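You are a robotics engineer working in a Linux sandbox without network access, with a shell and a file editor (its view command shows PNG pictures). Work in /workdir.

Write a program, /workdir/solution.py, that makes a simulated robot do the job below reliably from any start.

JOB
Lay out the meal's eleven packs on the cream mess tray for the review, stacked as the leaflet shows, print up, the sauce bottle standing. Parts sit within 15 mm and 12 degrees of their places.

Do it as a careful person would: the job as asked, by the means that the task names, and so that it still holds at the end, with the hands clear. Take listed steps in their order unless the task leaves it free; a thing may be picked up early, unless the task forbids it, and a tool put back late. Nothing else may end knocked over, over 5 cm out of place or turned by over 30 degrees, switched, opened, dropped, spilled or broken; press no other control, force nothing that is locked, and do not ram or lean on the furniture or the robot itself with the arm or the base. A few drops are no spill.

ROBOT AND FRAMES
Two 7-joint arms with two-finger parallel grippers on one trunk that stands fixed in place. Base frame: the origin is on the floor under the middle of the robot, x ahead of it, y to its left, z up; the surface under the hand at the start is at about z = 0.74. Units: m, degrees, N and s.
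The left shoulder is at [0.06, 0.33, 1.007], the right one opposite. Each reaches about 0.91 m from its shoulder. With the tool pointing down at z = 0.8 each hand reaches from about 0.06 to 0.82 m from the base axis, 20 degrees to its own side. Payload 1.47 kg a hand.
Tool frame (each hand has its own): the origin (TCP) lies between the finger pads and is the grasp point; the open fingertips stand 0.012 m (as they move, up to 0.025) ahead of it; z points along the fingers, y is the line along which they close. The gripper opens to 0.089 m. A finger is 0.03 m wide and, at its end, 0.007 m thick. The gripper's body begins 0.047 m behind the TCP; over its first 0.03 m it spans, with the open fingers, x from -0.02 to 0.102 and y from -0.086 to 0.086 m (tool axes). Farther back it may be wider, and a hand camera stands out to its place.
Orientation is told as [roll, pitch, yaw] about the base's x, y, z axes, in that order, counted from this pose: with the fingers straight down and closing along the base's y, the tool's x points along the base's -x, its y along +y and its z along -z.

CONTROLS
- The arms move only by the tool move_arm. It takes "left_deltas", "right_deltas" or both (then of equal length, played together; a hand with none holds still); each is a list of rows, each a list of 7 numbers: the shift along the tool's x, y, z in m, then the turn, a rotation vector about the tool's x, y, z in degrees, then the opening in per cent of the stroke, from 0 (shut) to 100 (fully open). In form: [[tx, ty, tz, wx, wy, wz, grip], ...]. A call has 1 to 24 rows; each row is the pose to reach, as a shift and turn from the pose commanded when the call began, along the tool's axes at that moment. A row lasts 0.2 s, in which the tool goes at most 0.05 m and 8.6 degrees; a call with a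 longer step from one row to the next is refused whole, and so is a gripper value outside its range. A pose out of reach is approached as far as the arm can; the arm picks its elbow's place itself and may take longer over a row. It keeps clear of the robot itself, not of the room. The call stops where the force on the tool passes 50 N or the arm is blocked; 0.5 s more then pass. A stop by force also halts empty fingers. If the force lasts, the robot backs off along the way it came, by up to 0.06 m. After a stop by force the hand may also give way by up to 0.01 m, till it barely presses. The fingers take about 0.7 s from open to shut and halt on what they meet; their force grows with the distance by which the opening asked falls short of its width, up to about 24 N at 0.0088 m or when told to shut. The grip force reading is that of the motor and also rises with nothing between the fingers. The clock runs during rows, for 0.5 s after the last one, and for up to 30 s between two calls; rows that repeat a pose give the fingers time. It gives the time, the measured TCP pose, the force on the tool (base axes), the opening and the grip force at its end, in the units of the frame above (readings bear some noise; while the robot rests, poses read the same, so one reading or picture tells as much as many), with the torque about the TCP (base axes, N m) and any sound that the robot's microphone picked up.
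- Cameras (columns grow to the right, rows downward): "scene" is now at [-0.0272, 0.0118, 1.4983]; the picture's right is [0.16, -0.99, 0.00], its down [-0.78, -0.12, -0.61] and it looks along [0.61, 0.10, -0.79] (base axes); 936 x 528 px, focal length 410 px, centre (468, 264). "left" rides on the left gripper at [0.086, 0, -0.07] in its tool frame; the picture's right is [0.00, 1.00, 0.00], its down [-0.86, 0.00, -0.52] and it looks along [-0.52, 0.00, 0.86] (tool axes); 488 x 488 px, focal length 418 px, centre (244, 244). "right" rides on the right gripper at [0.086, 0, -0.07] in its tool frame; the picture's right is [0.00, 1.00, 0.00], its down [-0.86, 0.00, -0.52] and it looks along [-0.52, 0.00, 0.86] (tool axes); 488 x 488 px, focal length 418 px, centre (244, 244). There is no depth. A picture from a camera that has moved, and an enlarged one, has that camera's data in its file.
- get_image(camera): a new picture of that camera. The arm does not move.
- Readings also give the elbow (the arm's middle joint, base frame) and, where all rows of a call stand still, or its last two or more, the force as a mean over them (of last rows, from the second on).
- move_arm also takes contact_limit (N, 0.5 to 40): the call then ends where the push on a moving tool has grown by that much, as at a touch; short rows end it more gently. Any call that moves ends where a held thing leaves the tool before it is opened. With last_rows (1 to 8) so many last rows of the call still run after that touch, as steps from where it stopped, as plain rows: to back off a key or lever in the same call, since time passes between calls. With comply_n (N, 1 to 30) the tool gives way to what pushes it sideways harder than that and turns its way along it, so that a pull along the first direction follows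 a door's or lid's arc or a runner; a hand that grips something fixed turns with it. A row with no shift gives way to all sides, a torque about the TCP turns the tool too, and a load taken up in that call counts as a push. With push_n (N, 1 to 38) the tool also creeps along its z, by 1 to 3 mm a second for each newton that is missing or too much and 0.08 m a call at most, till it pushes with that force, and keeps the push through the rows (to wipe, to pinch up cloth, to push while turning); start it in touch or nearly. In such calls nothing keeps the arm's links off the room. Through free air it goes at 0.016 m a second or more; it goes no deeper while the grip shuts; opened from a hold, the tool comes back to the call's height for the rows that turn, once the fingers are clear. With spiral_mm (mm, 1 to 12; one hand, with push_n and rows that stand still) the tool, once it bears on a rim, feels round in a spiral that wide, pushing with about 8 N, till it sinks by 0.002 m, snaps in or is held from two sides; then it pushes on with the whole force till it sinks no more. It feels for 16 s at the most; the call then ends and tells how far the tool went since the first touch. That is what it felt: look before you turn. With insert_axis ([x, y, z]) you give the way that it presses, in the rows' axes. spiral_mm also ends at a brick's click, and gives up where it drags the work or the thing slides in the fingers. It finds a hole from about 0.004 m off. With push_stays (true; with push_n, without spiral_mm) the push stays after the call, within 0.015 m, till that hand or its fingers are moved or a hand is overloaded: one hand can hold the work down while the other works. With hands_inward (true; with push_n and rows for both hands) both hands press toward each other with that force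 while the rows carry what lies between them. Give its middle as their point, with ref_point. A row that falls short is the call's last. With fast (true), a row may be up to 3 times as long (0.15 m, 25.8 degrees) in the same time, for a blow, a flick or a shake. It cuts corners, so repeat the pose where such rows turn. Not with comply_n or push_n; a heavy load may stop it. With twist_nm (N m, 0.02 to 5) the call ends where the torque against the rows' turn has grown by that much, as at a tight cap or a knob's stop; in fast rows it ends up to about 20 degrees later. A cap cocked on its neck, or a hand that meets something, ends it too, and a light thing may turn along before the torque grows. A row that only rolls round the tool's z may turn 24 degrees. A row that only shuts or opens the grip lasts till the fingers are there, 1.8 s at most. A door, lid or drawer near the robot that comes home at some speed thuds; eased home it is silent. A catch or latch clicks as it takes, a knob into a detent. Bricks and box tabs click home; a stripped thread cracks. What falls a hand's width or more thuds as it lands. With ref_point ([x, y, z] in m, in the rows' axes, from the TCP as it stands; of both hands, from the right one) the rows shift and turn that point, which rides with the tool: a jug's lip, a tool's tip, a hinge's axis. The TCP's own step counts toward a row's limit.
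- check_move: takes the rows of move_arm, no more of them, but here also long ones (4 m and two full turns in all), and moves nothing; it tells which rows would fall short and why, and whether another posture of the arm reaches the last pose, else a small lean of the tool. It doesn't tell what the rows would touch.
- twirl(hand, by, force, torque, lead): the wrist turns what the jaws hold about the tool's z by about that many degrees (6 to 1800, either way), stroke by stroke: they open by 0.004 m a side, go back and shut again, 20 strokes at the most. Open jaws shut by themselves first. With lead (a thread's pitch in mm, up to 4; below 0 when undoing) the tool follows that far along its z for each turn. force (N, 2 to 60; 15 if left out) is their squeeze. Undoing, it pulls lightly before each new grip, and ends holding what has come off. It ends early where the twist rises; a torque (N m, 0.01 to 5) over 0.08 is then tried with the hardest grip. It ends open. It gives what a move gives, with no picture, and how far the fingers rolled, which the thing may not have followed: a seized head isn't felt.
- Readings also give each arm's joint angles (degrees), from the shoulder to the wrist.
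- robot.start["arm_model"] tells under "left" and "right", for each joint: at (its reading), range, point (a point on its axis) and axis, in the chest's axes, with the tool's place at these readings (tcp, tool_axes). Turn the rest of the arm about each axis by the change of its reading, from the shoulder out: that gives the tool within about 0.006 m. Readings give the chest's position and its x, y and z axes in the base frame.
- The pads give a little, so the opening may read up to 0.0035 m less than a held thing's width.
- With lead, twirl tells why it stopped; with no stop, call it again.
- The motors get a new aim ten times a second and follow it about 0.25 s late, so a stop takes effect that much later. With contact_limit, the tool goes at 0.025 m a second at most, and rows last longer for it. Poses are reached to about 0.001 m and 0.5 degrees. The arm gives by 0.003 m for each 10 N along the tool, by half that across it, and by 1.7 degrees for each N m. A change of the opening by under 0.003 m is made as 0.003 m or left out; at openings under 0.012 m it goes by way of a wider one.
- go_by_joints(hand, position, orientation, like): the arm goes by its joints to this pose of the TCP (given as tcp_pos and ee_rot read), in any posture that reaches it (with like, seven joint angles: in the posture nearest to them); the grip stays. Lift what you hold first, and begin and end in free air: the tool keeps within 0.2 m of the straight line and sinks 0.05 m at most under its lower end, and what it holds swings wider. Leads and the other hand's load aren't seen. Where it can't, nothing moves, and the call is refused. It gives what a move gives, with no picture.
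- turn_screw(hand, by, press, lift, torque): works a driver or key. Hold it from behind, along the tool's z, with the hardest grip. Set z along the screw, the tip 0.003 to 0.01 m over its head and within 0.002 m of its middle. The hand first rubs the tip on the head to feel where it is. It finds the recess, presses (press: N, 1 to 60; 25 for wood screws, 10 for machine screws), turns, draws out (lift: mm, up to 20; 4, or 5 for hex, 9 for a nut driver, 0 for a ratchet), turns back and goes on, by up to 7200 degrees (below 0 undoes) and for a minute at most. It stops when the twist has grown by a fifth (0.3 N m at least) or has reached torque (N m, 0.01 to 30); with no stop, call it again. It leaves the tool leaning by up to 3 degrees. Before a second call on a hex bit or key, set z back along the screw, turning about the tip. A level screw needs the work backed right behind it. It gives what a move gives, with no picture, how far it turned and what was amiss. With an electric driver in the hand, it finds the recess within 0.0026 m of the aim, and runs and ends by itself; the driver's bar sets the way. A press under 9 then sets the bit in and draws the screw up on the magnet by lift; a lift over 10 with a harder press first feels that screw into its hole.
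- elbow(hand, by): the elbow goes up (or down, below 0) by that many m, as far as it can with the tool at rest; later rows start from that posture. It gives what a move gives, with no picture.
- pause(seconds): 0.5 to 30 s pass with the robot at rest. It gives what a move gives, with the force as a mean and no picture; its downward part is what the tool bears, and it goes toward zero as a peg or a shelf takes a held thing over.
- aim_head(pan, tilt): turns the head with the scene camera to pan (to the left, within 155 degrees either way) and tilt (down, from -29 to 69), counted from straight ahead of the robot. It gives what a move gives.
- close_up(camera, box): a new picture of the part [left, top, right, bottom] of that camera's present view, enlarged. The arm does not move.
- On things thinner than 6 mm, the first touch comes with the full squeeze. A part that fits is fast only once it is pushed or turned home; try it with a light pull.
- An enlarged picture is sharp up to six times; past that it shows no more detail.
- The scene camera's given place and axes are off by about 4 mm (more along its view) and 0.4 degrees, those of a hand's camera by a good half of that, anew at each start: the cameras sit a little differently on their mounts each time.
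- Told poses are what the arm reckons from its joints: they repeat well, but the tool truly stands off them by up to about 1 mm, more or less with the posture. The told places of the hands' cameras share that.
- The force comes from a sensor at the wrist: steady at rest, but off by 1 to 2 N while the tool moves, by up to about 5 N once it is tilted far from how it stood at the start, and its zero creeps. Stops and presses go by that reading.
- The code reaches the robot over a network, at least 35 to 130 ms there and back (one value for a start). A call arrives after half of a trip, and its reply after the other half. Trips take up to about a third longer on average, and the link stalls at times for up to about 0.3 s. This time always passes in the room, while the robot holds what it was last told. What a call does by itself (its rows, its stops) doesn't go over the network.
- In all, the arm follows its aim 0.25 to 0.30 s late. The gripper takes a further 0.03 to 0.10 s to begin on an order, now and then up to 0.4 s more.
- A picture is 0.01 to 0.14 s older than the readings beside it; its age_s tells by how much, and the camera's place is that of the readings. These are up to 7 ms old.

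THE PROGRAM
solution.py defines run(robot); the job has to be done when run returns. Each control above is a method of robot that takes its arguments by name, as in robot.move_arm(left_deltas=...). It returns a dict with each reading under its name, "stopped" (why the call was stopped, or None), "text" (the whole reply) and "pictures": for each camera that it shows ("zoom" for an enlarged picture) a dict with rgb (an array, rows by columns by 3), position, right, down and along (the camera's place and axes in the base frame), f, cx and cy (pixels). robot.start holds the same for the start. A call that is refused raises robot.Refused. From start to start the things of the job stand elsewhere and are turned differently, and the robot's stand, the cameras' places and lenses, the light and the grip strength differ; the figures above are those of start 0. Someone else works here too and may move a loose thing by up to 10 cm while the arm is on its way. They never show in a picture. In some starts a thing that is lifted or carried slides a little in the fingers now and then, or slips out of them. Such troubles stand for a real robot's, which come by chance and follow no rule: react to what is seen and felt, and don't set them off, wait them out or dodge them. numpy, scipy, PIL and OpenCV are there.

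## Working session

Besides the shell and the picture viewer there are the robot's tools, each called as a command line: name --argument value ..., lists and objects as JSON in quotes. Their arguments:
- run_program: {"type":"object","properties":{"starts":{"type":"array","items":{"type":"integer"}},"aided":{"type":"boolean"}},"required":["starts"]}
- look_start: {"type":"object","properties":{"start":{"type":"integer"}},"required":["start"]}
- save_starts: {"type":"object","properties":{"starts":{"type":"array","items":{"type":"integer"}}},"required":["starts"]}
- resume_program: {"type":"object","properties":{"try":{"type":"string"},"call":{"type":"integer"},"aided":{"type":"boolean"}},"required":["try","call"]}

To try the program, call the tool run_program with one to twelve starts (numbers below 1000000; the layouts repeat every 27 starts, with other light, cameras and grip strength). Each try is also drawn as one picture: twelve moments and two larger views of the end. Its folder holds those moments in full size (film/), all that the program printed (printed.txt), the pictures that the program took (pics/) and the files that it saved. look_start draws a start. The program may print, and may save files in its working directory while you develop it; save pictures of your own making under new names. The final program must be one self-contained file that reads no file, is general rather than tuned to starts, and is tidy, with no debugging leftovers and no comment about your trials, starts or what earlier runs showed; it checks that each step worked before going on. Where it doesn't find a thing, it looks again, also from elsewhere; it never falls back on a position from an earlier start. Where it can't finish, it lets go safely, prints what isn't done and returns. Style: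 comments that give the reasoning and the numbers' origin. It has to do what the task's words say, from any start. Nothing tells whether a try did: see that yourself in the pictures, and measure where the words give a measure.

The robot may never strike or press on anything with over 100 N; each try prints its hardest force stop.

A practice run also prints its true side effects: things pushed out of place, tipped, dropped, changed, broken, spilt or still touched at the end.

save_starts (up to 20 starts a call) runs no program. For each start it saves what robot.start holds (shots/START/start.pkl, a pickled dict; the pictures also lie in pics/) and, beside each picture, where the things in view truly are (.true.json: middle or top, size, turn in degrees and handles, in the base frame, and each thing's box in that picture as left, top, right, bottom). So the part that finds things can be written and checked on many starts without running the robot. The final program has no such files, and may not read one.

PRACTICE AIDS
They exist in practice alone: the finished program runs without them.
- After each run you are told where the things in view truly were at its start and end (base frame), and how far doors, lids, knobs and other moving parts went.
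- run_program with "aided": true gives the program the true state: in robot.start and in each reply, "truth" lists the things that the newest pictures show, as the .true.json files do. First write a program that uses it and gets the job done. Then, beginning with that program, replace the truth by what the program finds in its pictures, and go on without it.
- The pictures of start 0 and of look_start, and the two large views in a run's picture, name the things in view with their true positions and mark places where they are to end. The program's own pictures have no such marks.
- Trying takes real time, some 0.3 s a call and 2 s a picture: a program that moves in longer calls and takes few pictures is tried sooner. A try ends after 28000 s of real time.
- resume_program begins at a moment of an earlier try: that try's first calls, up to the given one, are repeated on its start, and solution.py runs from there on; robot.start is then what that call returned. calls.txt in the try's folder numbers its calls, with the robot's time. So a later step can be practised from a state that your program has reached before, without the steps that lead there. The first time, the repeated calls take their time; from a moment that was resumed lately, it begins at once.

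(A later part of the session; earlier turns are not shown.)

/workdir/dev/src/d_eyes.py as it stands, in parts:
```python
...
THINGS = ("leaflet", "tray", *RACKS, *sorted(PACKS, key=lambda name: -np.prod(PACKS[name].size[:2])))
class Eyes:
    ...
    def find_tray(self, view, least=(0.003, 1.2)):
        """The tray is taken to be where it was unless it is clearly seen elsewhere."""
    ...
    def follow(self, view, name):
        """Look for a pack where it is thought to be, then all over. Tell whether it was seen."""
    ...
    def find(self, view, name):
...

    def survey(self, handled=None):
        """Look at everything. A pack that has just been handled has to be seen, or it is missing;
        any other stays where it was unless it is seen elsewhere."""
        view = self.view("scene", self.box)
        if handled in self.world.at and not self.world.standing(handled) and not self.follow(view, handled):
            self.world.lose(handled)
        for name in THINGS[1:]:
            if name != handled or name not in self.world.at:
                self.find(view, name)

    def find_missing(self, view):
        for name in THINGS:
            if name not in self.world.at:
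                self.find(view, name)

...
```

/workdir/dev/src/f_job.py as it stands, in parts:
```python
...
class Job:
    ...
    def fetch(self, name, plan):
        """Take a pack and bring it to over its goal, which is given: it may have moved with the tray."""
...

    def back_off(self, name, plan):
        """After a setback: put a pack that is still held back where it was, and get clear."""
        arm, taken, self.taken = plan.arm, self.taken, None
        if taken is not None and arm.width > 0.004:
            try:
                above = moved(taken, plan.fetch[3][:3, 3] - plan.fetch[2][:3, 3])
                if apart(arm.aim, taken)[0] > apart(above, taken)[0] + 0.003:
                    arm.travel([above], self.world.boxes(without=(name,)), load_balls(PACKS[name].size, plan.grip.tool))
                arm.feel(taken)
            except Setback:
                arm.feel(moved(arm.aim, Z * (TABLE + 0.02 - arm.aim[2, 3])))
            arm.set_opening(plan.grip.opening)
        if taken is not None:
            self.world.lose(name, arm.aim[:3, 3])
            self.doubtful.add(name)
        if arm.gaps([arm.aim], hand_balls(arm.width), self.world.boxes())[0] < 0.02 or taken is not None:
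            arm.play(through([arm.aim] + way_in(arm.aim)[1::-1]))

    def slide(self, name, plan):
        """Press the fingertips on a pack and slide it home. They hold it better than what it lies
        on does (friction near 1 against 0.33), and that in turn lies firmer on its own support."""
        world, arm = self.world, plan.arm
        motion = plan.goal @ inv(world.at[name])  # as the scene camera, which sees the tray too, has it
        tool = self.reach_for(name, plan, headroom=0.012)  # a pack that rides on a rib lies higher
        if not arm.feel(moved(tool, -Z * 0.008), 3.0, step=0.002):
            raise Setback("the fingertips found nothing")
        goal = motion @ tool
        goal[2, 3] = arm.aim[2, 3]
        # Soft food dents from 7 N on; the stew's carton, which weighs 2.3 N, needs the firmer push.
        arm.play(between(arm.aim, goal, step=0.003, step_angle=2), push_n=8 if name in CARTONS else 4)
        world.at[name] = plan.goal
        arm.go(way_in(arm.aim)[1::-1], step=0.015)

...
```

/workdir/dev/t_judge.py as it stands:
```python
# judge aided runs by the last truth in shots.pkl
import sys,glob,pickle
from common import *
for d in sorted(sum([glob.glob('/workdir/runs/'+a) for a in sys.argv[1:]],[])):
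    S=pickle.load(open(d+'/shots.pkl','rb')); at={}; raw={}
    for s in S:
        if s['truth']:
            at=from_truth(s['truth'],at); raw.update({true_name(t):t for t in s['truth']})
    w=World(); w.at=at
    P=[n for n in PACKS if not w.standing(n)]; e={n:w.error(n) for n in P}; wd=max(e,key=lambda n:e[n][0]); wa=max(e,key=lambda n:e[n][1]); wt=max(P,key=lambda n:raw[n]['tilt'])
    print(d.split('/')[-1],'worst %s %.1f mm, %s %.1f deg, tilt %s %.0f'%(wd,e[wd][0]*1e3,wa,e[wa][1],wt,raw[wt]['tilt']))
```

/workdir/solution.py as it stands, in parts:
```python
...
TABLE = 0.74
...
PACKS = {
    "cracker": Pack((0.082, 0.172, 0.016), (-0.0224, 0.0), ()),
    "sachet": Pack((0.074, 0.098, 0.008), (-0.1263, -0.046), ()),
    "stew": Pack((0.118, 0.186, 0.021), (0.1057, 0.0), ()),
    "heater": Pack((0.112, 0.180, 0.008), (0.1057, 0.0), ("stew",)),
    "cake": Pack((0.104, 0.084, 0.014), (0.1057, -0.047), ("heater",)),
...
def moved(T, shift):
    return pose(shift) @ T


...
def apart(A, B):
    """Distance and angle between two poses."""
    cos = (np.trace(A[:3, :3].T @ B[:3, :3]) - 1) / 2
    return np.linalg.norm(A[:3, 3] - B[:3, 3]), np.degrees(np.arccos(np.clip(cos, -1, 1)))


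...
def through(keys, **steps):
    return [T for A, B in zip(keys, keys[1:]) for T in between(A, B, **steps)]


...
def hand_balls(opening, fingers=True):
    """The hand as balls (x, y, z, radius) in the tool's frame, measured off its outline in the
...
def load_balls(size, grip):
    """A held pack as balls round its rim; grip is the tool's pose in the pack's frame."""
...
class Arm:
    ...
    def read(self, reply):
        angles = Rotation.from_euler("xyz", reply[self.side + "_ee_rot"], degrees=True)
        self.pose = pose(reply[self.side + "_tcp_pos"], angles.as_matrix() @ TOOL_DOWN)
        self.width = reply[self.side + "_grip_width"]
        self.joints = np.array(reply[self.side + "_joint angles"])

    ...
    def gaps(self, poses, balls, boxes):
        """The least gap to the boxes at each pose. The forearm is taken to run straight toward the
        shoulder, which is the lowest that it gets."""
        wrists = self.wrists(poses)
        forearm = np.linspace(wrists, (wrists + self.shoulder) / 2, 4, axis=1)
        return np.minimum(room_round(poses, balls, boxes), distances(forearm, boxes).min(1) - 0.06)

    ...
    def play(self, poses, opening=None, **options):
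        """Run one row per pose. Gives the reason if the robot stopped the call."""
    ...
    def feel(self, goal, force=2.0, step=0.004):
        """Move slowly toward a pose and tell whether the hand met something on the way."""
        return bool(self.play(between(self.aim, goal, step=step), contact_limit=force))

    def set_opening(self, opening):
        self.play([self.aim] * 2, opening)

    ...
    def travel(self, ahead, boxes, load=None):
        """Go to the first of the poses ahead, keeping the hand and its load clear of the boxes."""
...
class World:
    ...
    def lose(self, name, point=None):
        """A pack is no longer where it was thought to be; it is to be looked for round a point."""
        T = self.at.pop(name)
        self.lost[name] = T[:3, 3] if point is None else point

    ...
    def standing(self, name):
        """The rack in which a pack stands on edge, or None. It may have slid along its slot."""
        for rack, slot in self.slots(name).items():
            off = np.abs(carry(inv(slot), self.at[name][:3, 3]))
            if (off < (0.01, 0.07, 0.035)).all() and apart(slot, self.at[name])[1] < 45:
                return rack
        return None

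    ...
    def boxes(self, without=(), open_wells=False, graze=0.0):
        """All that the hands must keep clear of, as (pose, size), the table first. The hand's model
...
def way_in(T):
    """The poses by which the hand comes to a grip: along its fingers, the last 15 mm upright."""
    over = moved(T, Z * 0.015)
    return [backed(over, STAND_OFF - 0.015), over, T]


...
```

```bash
cd /workdir/dev; OMP_NUM_THREADS=1 python3 t_judge.py '027_*'; for s in 149 150; do echo == $s; grep -n -B7 -A12 "SETBACK" ../runs/027_start$s/log.txt | cut -c1-200 | head -90; done
```

```text
027_start147 worst sachet 5.4 mm, cracker 1.0 deg, tilt cracker 0
027_start148 worst sachet 5.2 mm, stew 1.0 deg, tilt cracker 0
027_start149 worst raisins 6.1 mm, cake 1.0 deg, tilt cracker 0
027_start150 worst cracker 6.4 mm, raisins 1.0 deg, tilt cracker 0
027_start151 worst heater 5.4 mm, cracker 1.0 deg, tilt cracker 0
027_start152 worst heater 7.5 mm, heater 1.0 deg, tilt cracker 0
027_start153 worst sachet 6.0 mm, cracker 1.0 deg, tilt cracker 0
027_start154 worst stew 6.0 mm, raisins 2.0 deg, tilt cracker 0
027_start155 worst cake 7.5 mm, cracker 1.0 deg, tilt cracker 0
027_start156 worst heater 7.0 mm, raisins 1.0 deg, tilt cracker 0
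027_start157 worst cake 5.5 mm, sachet 1.0 deg, tilt cracker 0
027_start158 worst sachet 4.3 mm, sachet 1.0 deg, tilt cracker 0
== 149
35-38 t70.1   move l 4 {'contact_limit': 4} -> [0.6038, 0.1704, 0.8359] [0.0, -0.1, 174.4] F[-0.4, 0.1, 0.5] w0.0296 j [16, 27, 1, 103, 0, 50, 11]  
36-39 t71.5   move l 4 {'contact_limit': 3.0} -> [0.6042, 0.1705, 0.8206] [0.0, -0.1, 174.4] F[-0.5, 0.3, 0.5] w0.0296 j [16, 28, 1, 104, 0, 48, 11]  
37-40 t72.9   move l 2  -> [0.6042, 0.1704, 0.8206] [0.0, -0.1, 174.4] F[-0.3, 0.0, 0.4] w0.007 j [16, 28, 1, 104, 0, 48, 11]  
38-41 t74.5   move l 5  -> [0.6042, 0.1706, 0.8713] [0.0, -0.1, 174.4] F[-0.4, 0.2, -0.3] w0.007 j [16, 24, 1, 101, 0, 55, 11]  
39-42 t75.4   move l 1  -> [0.6043, 0.1706, 0.8902] [0.0, -0.2, 174.4] F[-0.8, 0.3, -0.3] w0.007 j [16, 23, 1, 100, 0, 58, 11]  
40-43 t77.5   swing l -> [0.6608, 0.1335, 0.9421] [11.5, 16.5, -123.7] w0.007 j [36, 23, -17, 98, -9, 46, 82] off 2 
41-44 t79.7   swing l -> [0.712, 0.0099, 0.8561] [42.8, 0.9, -85.6] w0.0 j [59, 47, -37, 95, -11, 12, 144] off 7 stopped (left hand): the held thing left the tool; the commanded pose is now the measur
42:44 t79.7 SETBACK stopped (left hand): the held thing left the tool; the commanded pose is now the measured one
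43-45 t81.2   move l 4  -> [0.6831, 0.01, 0.9061] [42.9, 0.8, -85.4] F[-0.5, 0.1, 0.4] w0.0 j [66, 38, -42, 101, -13, 15, 144]  
44-46 t83.7   swing l -> [0.5961, 0.4264, 0.9584] [7.1, 12.8, -113.7] w0.0 j [13, 6, -21, 115, -6, 46, 61] off 0 
45-47 t86.1   swing l -> [0.3196, 0.5601, 1.0406] [-0.2, 0.0, -159.9] w0.0 j [-40, -26, -1, 130, -1, 76, -21] off 2 
46-48 t86.1 RESULT sachet(-16 -43/14) true (-16 -45 15/12)
47-49 t89.2   move l 2  -> [0.3201, 0.5601, 1.0405] [-0.2, -0.1, -159.9] F[-0.2, 0.1, 0.3] w0.0888 j [-40, -26, -1, 130, -1, 76, -21]  
48-50 t91.0   swing l -> [0.5983, 0.4197, 0.9657] [-5.7, 26.9, 177.4] w0.0888 j [-10, -1, 0, 129, 0, 24, -10] off 1 
49-51 t93.0   swing l -> [0.6504, 0.0881, 0.907] [0.1, 55.2, 158.0] w0.0888 j [22, 24, 0, 129, 1, -28, -1] off 1 
50-53 t95.8   swing l -> [0.5989, 0.4195, 0.9663] [-5.3, 27.1, 177.5] w0.0888 j [-7, -1, -2, 129, 0, 24, -11] off 3 
51-54 t97.5   swing l -> [0.3202, 0.5588, 1.0404] [-0.1, 0.3, -159.8] w0.0888 j [-40, -26, -1, 130, 0, 76, -21] off 2 
52-54 t97.5 INK 0 0.217
53-54 t97.5 INK 180 None
54-54 t97.5 INK 0 0.217
== 150
170-178 t338.4   move l 4 {'contact_limit': 3.0} -> [0.8639, 0.2993, 0.7712] [0.0, 40.0, -165.7] F[0.4, -0.3, -0.1] w0.0561 j [5, 64, -5, 66, -33, 14, 48]  
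171-180 t340.0   move l 2  -> [0.8639, 0.2994, 0.7714] [0.0, 40.0, -165.8] F[0.3, -0.3, -0.1] w0.0352 j [5, 64, -5, 66, -33, 14, 48]  
172-181 t341.3   move l 3  -> [0.8636, 0.2987, 0.8012] [0.0, 40.0, -165.7] F[0.4, -0.1, 0.2] w0.0352 j [5, 60, -4, 68, -32, 16, 46]  
173-182 t342.4   move l 1  -> [0.8642, 0.2993, 0.8215] [0.0, 40.1, -165.8] F[0.4, -0.3, 0.2] w0.0352 j [4, 58, -3, 68, -32, 17, 45]  
174-183 t343.5   swing l -> [0.8368, 0.2785, 0.9525] [-2.7, 42.0, -161.0] w0.0337 j [9, 42, -3, 75, -37, 31, 54] off 1 
175-184 t344.2   swing l -> [0.8371, 0.2783, 0.9542] [-2.7, 42.0, -161.0] w0.0136 j [9, 42, -3, 74, -36, 31, 54] off 43 stopped (left hand): the held thing left the tool; the commanded pose is now the
176-184 t344.2     heard: thud
177:184 t344.2 SETBACK stopped (left hand): the held thing left the tool; the commanded pose is now the measured one
178-185 t345.4   swing l -> [0.8639, 0.2994, 0.8218] [0.0, 40.3, -165.5] w0.0 j [3, 58, -1, 68, -35, 18, 48] off 1 
179-186 t346.4   move l 1  -> [0.8638, 0.2995, 0.801] [-0.1, 39.9, -165.6] F[0.0, -0.2, -0.3] w0.0 j [4, 60, -2, 67, -35, 17, 48]  
180-187 t348.7   move l 8 {'contact_limit': 2.0} -> [0.8638, 0.2986, 0.7716] [-0.1, 40.0, -165.6] F[0.2, -0.5, 0.4] w0.0 j [4, 64, -4, 65, -36, 15, 50]  
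181-188 t350.1   move l 2  -> [0.8637, 0.2989, 0.7717] [-0.1, 40.0, -165.6] F[0.0, -0.3, 0.2] w0.0561 j [4, 64, -4, 66, -36, 15, 50]  
182-189 t351.7   move l 4  -> [0.8359, 0.292, 0.8208] [-0.1, 40.0, -165.6] F[0.0, -0.3, -0.4] w0.0561 j [6, 52, -5, 79, -37, 14, 52]  
183-190 t353.4   swing l -> [0.6183, 0.5759, 0.9858] [-12.8, 20.1, -158.2] w0.0561 j [-17, 13, -3, 104, -18, 44, 15] off 1 
184-191 t355.0   swing l -> [0.3199, 0.5601, 1.0397] [-0.1, 0.4, -160.0] w0.0561 j [-40, -26, -1, 130, -1, 76, -21] off 2 
185-192 t355.0 RESULT matches(-252 -184/0) true (-247 -182 -11/0)
186-193 t357.7   move l 2  -> [0.32, 0.56, 1.04] [-0.1, 0.2, -160.1] F[-0.4, -0.1, -0.2] w0.0889 j [-40, -26, -1, 130, -1, 76, -21]  
187-194 t359.6   swing l -> [0.5994, 0.5126, 0.9698] [-5.5, 26.7, -173.1] w0.0889 j [-22, 3, 4, 124, -1, 26, -10] off 4 
188-195 t361.6   swing l -> [0.7407, 0.2858, 0.8932] [-0.5, 55.2, 175.9] w0.0889 j [4, 32, 0, 118, 1, -25, -1] off 1 
189-197 t363.8   swing l -> [0.598, 0.5125, 0.9695] [-5.6, 27.3, -173.4] w0.0889 j [-18, 3, 0, 124, 0, 25, -11] off 1 
--
243-245 t439.6   swing l -> [0.5113, 0.4079, 0.8249] [0.1, -0.1, -142.9] w0.0693 j [-9, 10, 0, 130, 0, 40, 27] off 0 
244-247 t442.7   move l 4 {'contact_limit': 4} -> [0.5028, 0.4107, 0.7808] [0.1, -0.2, -142.5] F[-0.3, -0.8, 0.2] w0.0693 j [-10, 15, -1, 133, 1, 32, 27]  
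245-248 t444.1   move l 4 {'contact_limit': 3.0} -> [0.5027, 0.4109, 0.7655] [0.1, -0.2, -142.5] F[0.1, -0.7, 0.1] w0.0693 j [-10, 17, -1, 133, 1, 30, 26]  
246-250 t446.3   move l 2  -> [0.5033, 0.4107, 0.7663] [0.0, -0.1, -142.5] F[-0.6, -1.0, 2.7] w0.0455 j [-9, 17, -1, 133, 1, 30, 27]  
247-251 t447.6   move l 3  -> [0.5031, 0.4106, 0.7953] [0.1, -0.1, -142.5] F[-0.1, -0.8, -0.3] w0.0455 j [-9, 13, -1, 133, 1, 34, 27]  
248-252 t448.5   move l 1  -> [0.5026, 0.4104, 0.8155] [0.1, 0.0, -142.5] F[-0.4, -0.5, -0.7] w0.0455 j [-9, 10, -1, 132, 0, 38, 27]  
249-253 t449.8   swing l -> [0.5202, 0.3636, 0.8899] [0.4, 0.8, -156.3] w0.0 j [-7, 3, 2, 127, 0, 49, 19] off 4 stopped (left hand): the held thing left the tool; the commanded pose is now the measure
250:253 t449.8 SETBACK stopped (left hand): the held thing left the tool; the commanded pose is now the measured one
251-254 t451.2   move l 4  -> [0.5184, 0.3645, 0.9482] [0.3, 0.6, -156.2] F[-0.4, -0.6, 0.2] w0.0 j [-7, -1, 2, 122, 0, 59, 19]  
252-255 t452.9   swing l -> [0.3188, 0.5608, 1.0407] [0.1, 0.4, -159.9] w0.0 j [-40, -26, -2, 130, 0, 76, -21] off 2 
253-256 t452.9 MISSEEN jam 7/180
254-256 t452.9 RESULT jam(-64 -397/77) true (-62 -397 -19/180)
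255-257 t456.6   move l 2  -> [0.3201, 0.5607, 1.0401] [-0.1, 0.0, -160.0] F[-0.3, -1.0, 0.0] w0.0889 j [-40, -26, -1, 130, -1, 76, -21]  
256-258 t458.3   swing l -> [0.44, 0.4804, 0.9508] [-4.1, 21.1, -169.7] w0.0889 j [-21, -24, 0, 151, 0, 32, -10] off 0 
257-259 t460.0   swing l -> [0.4568, 0.3446, 0.9124] [0.2, 43.1, -177.5] w0.0889 j [-2, -23, 0, 173, 0, -13, 0] off 0 
258-261 t462.1   swing l -> [0.4384, 0.4832, 0.9509] [-4.1, 21.1, -169.5] w0.0889 j [-21, -24, -1, 151, 0, 32, -10] off 1 
259-262 t464.6   swing l -> [0.3203, 0.5593, 1.04] [-0.2, -0.1, -159.8] w0.0889 j [-40, -26, -1, 130, -1, 76, -20] off 2 
260-262 t464.6 INK 0 0.031
261-262 t464.6 INK 180 None
262-262 t464.6 INK 0 0.031
--
267-264 t469.9   swing l -> [0.4619, 0.5083, 0.877] [-16.5, -2.4, 105.7] w0.0695 j [11, -8, -36, 147, -11, 24, -90] off 1 
268-265 t472.1   swing l -> [0.4914, 0.3487, 0.8399] [0.0, -39.8, 2.1] w0.0695 j [66, 8, -75, 164, -23, -28, -160] off 1 
269-266 t473.0   move l 1  -> [0.4919, 0.3491, 0.8197] [0.0, -40.2, 2.2] F[0.0, -0.6, 0.0] w0.0695 j [52, 17, -62, 163, -28, -36, -152]  
270-268 t476.0   move l 4 {'contact_limit': 4} -> [0.5166, 0.3436, 0.785] [-0.1, -40.1, 1.0] F[-0.4, 0.0, -0.4] w0.0695 j [42, 31, -51, 155, -31, -43, -144]  
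271-269 t477.4   move l 4 {'contact_limit': 3.0} -> [0.5165, 0.344, 0.7702] [-0.1, -40.2, 1.0] F[0.0, -0.5, -0.1] w0.0695 j [40, 35, -49, 154, -29, -47, -143]  
272-271 t479.6   move l 2  -> [0.5167, 0.3444, 0.7708] [-0.1, -40.2, 1.0] F[-0.1, -0.5, 0.1] w0.0451 j [40, 35, -49, 154, -29, -46, -143]  
273-272 t480.8   move l 3  -> [0.5167, 0.3441, 0.8001] [-0.1, -40.2, 1.0] F[-0.1, -0.3, -0.7] w0.0451 j [44, 26, -54, 156, -32, -40, -145]  
274:272 t480.8 SETBACK no free way
275-273 t483.6   move l 8 {'contact_limit': 2.0} -> [0.517, 0.3442, 0.7708] [-0.1, -40.2, 1.0] F[0.1, -0.3, 0.2] w0.0451 j [40, 35, -49, 154, -29, -46, -143] stopped in row 8 (left hand): the force on
276-274 t485.1   move l 2  -> [0.517, 0.3442, 0.7708] [-0.1, -40.2, 1.0] F[0.0, -0.3, 0.0] w0.0695 j [40, 35, -49, 154, -29, -46, -143]  
277-275 t486.5   move l 4  -> [0.488, 0.3435, 0.8204] [-0.1, -40.1, 1.0] F[0.1, -0.1, -0.2] w0.0695 j [53, 17, -63, 163, -29, -36, -152]  
278-276 t487.5   move l 1  -> [0.4879, 0.3438, 0.8406] [-0.1, -40.1, 1.1] F[0.1, -0.3, -0.4] w0.0695 j [69, 9, -78, 164, -26, -30, -157]  
279-277 t489.6   swing l -> [0.4608, 0.5077, 0.877] [-17.0, -1.9, 104.8] w0.0695 j [12, -9, -38, 147, -11, 23, -92] off 1 
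280-278 t491.9   swing l -> [0.3197, 0.5595, 1.0409] [0.0, 0.1, -160.0] w0.0695 j [-40, -26, -1, 130, -1, 76, -21] off 2 
281-279 t491.9 MISSEEN jam 7/180
282-279 t491.9 RESULT jam(-64 -395/77) true (-63 -395 -19/180)
283-280 t494.4   move l 2  -> [0.32, 0.5596, 1.0406] [0.0, 0.0, -160.2] F[0.2, -0.9, -0.2] w0.0884 j [-40, -26, -1, 130, -1, 76, -21]  
284-281 t496.1   swing l -> [0.4407, 0.4798, 0.9505] [-4.4, 20.9, -170.2] w0.0884 j [-22, -24, 0, 151, 0, 32, -11] off 1 
285-282 t497.9   swing l -> [0.4574, 0.3423, 0.9122] [-0.2, 43.2, -178.1] w0.0884 j [-2, -23, 1, 173, 2, -13, -1] off 2 
286-284 t499.8   swing l -> [0.4408, 0.4794, 0.9504] [-3.7, 21.1, -170.0] w0.0884 j [-22, -24, 0, 151, 1, 32, -12] off 1 
```

```bash
cd /workdir/dev; sed -n '/lay stew/,/lay heater/p' ../runs/027_start148/log.txt | cut -c1-200; cat ../runs/027_start149/log.txt | grep "IDENT\|RESULT"
```

```text
50 t91.0 lay stew right cost 1.2 grip 0.8 width 0.021
51 t95.0   move r 2  -> [0.3196, -0.5596, 1.0402] [-0.2, 0.2, 159.9] F[-0.3, -0.2, 0.1] w0.0427 j [-40, -26, -2, 130, 0, 76, -21]  
52 t99.4   swing r -> [0.5612, -0.4507, 0.9241] [0.0, 12.0, -2.6] w0.0427 j [28, 29, -51, 96, 18, 78, 156] off 1 
54 t102.6   move r 4 {'contact_limit': 4} -> [0.5494, -0.4507, 0.8804] [0.1, 12.1, -2.6] F[-0.4, -0.3, 0.0] w0.0427 j [29, 29, -50, 102, 20, 71, 155]  
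55 t104.0   move r 4 {'contact_limit': 3.0} -> [0.5485, -0.4505, 0.8643] [0.1, 12.1, -2.6] F[-0.3, -0.2, -0.2] w0.0427 j [29, 31, -49, 104, 21, 69, 154]  
56 t105.5   move r 2  -> [0.5488, -0.4504, 0.8654] [0.1, 12.1, -2.6] F[-0.3, -0.3, 0.0] w0.0206 j [29, 31, -49, 103, 21, 69, 154]  
57 t107.1   move r 5  -> [0.5496, -0.4507, 0.9154] [0.1, 12.1, -2.6] F[-0.3, -0.2, -2.9] w0.0206 j [30, 27, -51, 100, 18, 76, 156]  
58 t108.5   move r 3  -> [0.5483, -0.4505, 1.0047] [0.1, 12.2, -2.6] F[-0.2, -0.5, -2.8] w0.0206 j [30, 23, -53, 89, 14, 89, 158]  
59 t109.6   swing r -> [0.508, -0.4088, 1.0568] [6.8, 15.4, 25.1] w0.0206 j [30, 13, -44, 88, 5, 98, 141] off 1 
60 t112.1   swing r -> [0.5995, -0.231, 1.0203] [39.0, 22.6, 160.4] w0.0206 j [34, 24, -8, 84, -38, 90, 60] off 0 
61 t113.3   swing r -> [0.6373, -0.1323, 0.8916] [45.4, 8.6, -165.3] w0.0206 j [36, 38, -2, 84, -46, 75, 42] off 2 
62 t114.1   move r 1  -> [0.637, -0.1318, 0.872] [45.7, 8.5, -165.2] F[-0.5, 0.2, -2.3] w0.0206 j [34, 40, 0, 84, -47, 74, 44]  
64 t115.4   move r 2  -> [0.6373, -0.1332, 0.8518] [46.0, 8.4, -165.2] F[-0.8, 0.2, -0.3] w0.0206 j [34, 42, 0, 85, -48, 73, 46]  
65 t116.5   move r 8 {'contact_limit': 2.0} -> [0.6369, -0.132, 0.8508] [46.1, 8.4, -165.1] F[-0.3, 0.7, -1.4] w0.0206 j [34, 42, 0, 84, -48, 73, 46] stopped in row 2 (right hand): the force on the to
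66 t117.7   move r 2  -> [0.637, -0.1323, 0.8513] [45.5, 8.6, -165.2] F[-0.4, 0.0, 0.1] w0.0473 j [34, 41, 0, 85, -48, 72, 46]  
67 t121.9   move r 18  -> [0.6321, -0.0858, 0.8789] [45.0, 8.6, -165.2] F[-0.2, 0.1, -0.5] w0.0473 j [38, 44, 0, 76, -45, 79, 44]  
68 t123.6   swing r -> [0.5421, -0.431, 0.9923] [22.7, -6.3, 172.9] w0.0473 j [-1, 9, -1, 103, -22, 78, 11] off 1 
69 t125.2   swing r -> [0.3194, -0.5597, 1.0399] [0.0, 0.1, 160.2] w0.0473 j [-40, -26, -1, 130, 0, 76, -21] off 1 
70 t125.2 MISSEEN stew 13/0
70 t125.2 RESULT stew(17 5/0) true (4 1 -0/0)
70 t125.2 slide stew right cost 0.0 grip 0.0 width 0.078
71 t128.2   move r 2  -> [0.3206, -0.5602, 1.0399] [0.1, 0.0, 159.8] F[-0.1, 0.1, 0.0] w0.0784 j [-40, -26, -1, 130, 0, 76, -21]  
72 t129.6   swing r -> [0.4852, -0.4341, 1.0583] [0.3, -0.3, 172.9] w0.0784 j [-13, -8, 0, 110, 0, 78, -6] off 0 
73 t132.1   swing r -> [0.6484, -0.1886, 0.8404] [0.1, 0.0, -173.9] w0.0784 j [13, 33, 0, 92, 0, 55, 8] off 0 
75 t136.2   move r 4 {'contact_limit': 4} -> [0.6474, -0.1755, 0.8079] [0.1, 0.0, -172.7] F[-0.2, 0.0, -0.1] w0.0784 j [14, 37, 1, 93, -1, 51, 8]  
76 t140.2   move r 18 {'contact_limit': 3.0} -> [0.647, -0.1754, 0.7798] [0.1, 0.0, -172.7] F[-0.4, -0.1, 0.6] w0.0784 j [14, 39, 1, 93, -1, 48, 8] stopped in row 17 (right hand): the force on the too
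77 t142.6   move r 6 {'push_n': 8} -> [0.6433, -0.1608, 0.7806] [0.1, 0.4, -172.3] F[0.8, -2.2, 6.7] w0.0756 j [15, 39, 1, 94, -1, 47, 9]  
78 t144.1   move r 4  -> [0.6399, -0.1594, 0.8344] [-0.2, 0.0, -172.2] F[0.0, -0.1, -0.1] w0.0788 j [15, 34, 1, 93, -1, 54, 9]  
79 t146.6   swing r -> [0.4885, -0.4249, 1.055] [0.4, -0.1, 174.0] w0.0788 j [-12, -8, 0, 111, 0, 77, -6] off 1 
80 t148.1   swing r -> [0.3202, -0.5595, 1.04] [-0.1, 0.1, 159.8] w0.0788 j [-40, -26, -1, 130, 0, 76, -21] off 2 
81 t148.1 RESULT stew(-3 1/1) true (-4 -1 -0/1)
81 t148.1 lay heater right cost 0.9 grip 0.0 width 0.008
34 t62.9 RESULT cracker(-6 1/0) true (-6 0 0/0)
48 t86.1 RESULT sachet(-16 -43/14) true (-16 -45 15/12)
54 t97.5 IDENT sachet [0.746 0.049 0.762] tilt 0 true 2 off 1
65 t120.5 RESULT sachet(-6 -7/6) true (-1 -8 6/2)
71 t131.3 IDENT sachet [0.736 0.011 0.747] tilt 0 true 9 off 6
91 t164.8 RESULT stew(-4 -1/0) true (1 1 -0/0)
110 t199.1 RESULT heater(1 -1/1) true (4 0 0/0)
128 t230.6 RESULT cake(-14 -2/0) true (-11 -1 0/0)
139 t252.4 RESULT cake(1 -1/0) true (4 1 0/0)
158 t285.6 RESULT raisins(4 1/0) true (6 1 0/0)
176 t319.4 RESULT sundries(-25 -3/0) true (-23 -2 0/1)
186 t340.5 RESULT sundries(-0 1/0) true (3 2 0/1)
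205 t366.7 RESULT matches(-2 1/0) true (-0 -0 0/0)
224 t395.1 RESULT mints(-5 1/1) true (-1 -0 0/1)
244 t426.1 RESULT jam(226 -256/39) true (231 -255 -19/39)
263 t453.2 RESULT jam(-1 -0/1) true (-1 1 0/0)
285 t482.7 RESULT bottle(-2 1/0) true (-3 -1 -0/0)
291 t493.9 IDENT bottle [ 0.747 -0.102  0.776] tilt 0 true 0 off 1
```

```bash
cd /workdir/dev; python3 - <<'E'
p='src/d_eyes.py'; s=open(p).read()
old=s[s.index("    def survey(self"):s.index("    def find_missing(self")]
new='''    def survey(self, handled=None):
        """Look at everything; first at the tray, which takes its packs along. A pack that has just been
        handled has to be seen, or it is missing; any other stays where it was unless seen elsewhere."""
        view = self.view("scene", self.box)
        self.find_tray(view)
        if handled in self.world.at and not self.world.standing(handled) and not self.follow(view, handled):
            self.world.lose(handled)
        for name in THINGS[2:]:
            if name != handled or name not in self.world.at:
                self.find(view, name)

'''
s=s.replace(old,new); open(p,'w').write(s)
p='src/f_job.py'; s=open(p).read()
old=s[s.index("    def back_off(self"):s.index("    def slide(self")]
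new='''    def put_back(self, name, plan, taken):
        """Return a held pack to where it was taken or, with no way there, lower it till it rests."""
        arm, above = plan.arm, moved(taken, plan.fetch[3][:3, 3] - plan.fetch[2][:3, 3])
        try:
            if apart(arm.aim, taken)[0] > apart(above, taken)[0] + 0.003:
                arm.travel([above], self.world.boxes(without=(name,)), load_balls(PACKS[name].size, plan.grip.tool))
            arm.feel(taken)
        except Setback:
            arm.feel(moved(arm.aim, Z * (TABLE + 0.02 - arm.aim[2, 3])))
        arm.set_opening(plan.grip.opening)

    def back_off(self, name, plan):
        """After a setback: let go safely of a pack that is still held, and get clear."""
        arm, taken, self.taken = plan.arm, self.taken, None
        if taken is not None:
            arm.set_opening(0.0)  # fingers that have just lost their pack are still shutting
            if arm.width > 0.004:
                self.put_back(name, plan, taken)
            self.world.lose(name, arm.aim[:3, 3])
            self.doubtful.add(name)
        if taken is not None or arm.gaps([arm.aim], hand_balls(arm.width), self.world.boxes())[0] < 0.02:
            arm.play(through([arm.aim] + way_in(arm.aim)[1::-1]))

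'''
s=s.replace(old,new); open(p,'w').write(s)
E
./build.sh final; cp -r src src_v6; cd ..; python3 -m pyflakes solution.py 2>&1 | head; grep -n -i "start\b\|starts\|trial\|\btry\b\|tries\|run \|debug\|truth\|open(" solution.py | cut -c1-170; cd dev; OMP_NUM_THREADS=1 python3 t_dry.py 3 12 2>&1 | tail -4
```

```text
long lines []
1547 solution.py
python3.13: No module named pyflakes
211:        model = robot.start["arm_model"][side]
212:        chest = pose(robot.start["chest position"], np.array(robot.start["chest axes"]).T)
219:        self.read(robot.start)
293:        """The least gap to the boxes at each pose. The forearm is taken to run straight toward the
309:    def route(self, start, joints, ahead, balls, boxes):
313:        up, over = self.clear_of(start, balls, boxes), self.clear_of(ahead[0], balls, boxes)
333:        """Run one row per pose. Gives the reason if the robot stopped the call."""
367:        try:
683:        """The rays through pixels, how far they run among the other things and how well those fit."""
692:        start = T = level(*first[:3, 3], twist_of(first))
694:        parts = shapes({name: inv(start) @ thing for name, thing in at.items()})
715:        return Sighting(total / max(seen, 1), bounded, shown, area, T @ inv(start))
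1231:# A pack is left alone within GOOD of its place. One that has been seen so, or that four tries
1235:TRIES = 9
1249:        self.tries, self.accepted, self.failed = dict.fromkeys(PACKS, 0), set(), []
1260:                    try:
1403:        try:
1491:            if self.in_place(name, FAIR if name in self.accepted or self.tries[name] >= 4 else GOOD):
1493:            elif (self.tries[name] < TRIES and all(self.in_place(below, (0.02, 15)) for below in pack.on)
1501:        try:
1514:        self.tries[name] += 1
1523:            self.tries[name] += TRIES // 3
All eleven packs are seen in their places.
3 cr:l0.1 sa:l0.1 st:r0.8 he:r0.8 ca:r0.0 ra:r1.4 su:r0.5 ma:l0.6 mi:l0.3 ja:l0.8 bo:l2.5 198 9 7s
All eleven packs are seen in their places.
12 cr:l0.1 sa:l0.2 st:r0.1 he:r0.1 ca:r0.1 ra:r1.0 su:r0.1 ma:l0.6 mi:l4.8 ja:l0.8 bo:l0.4 197 10 8s
```

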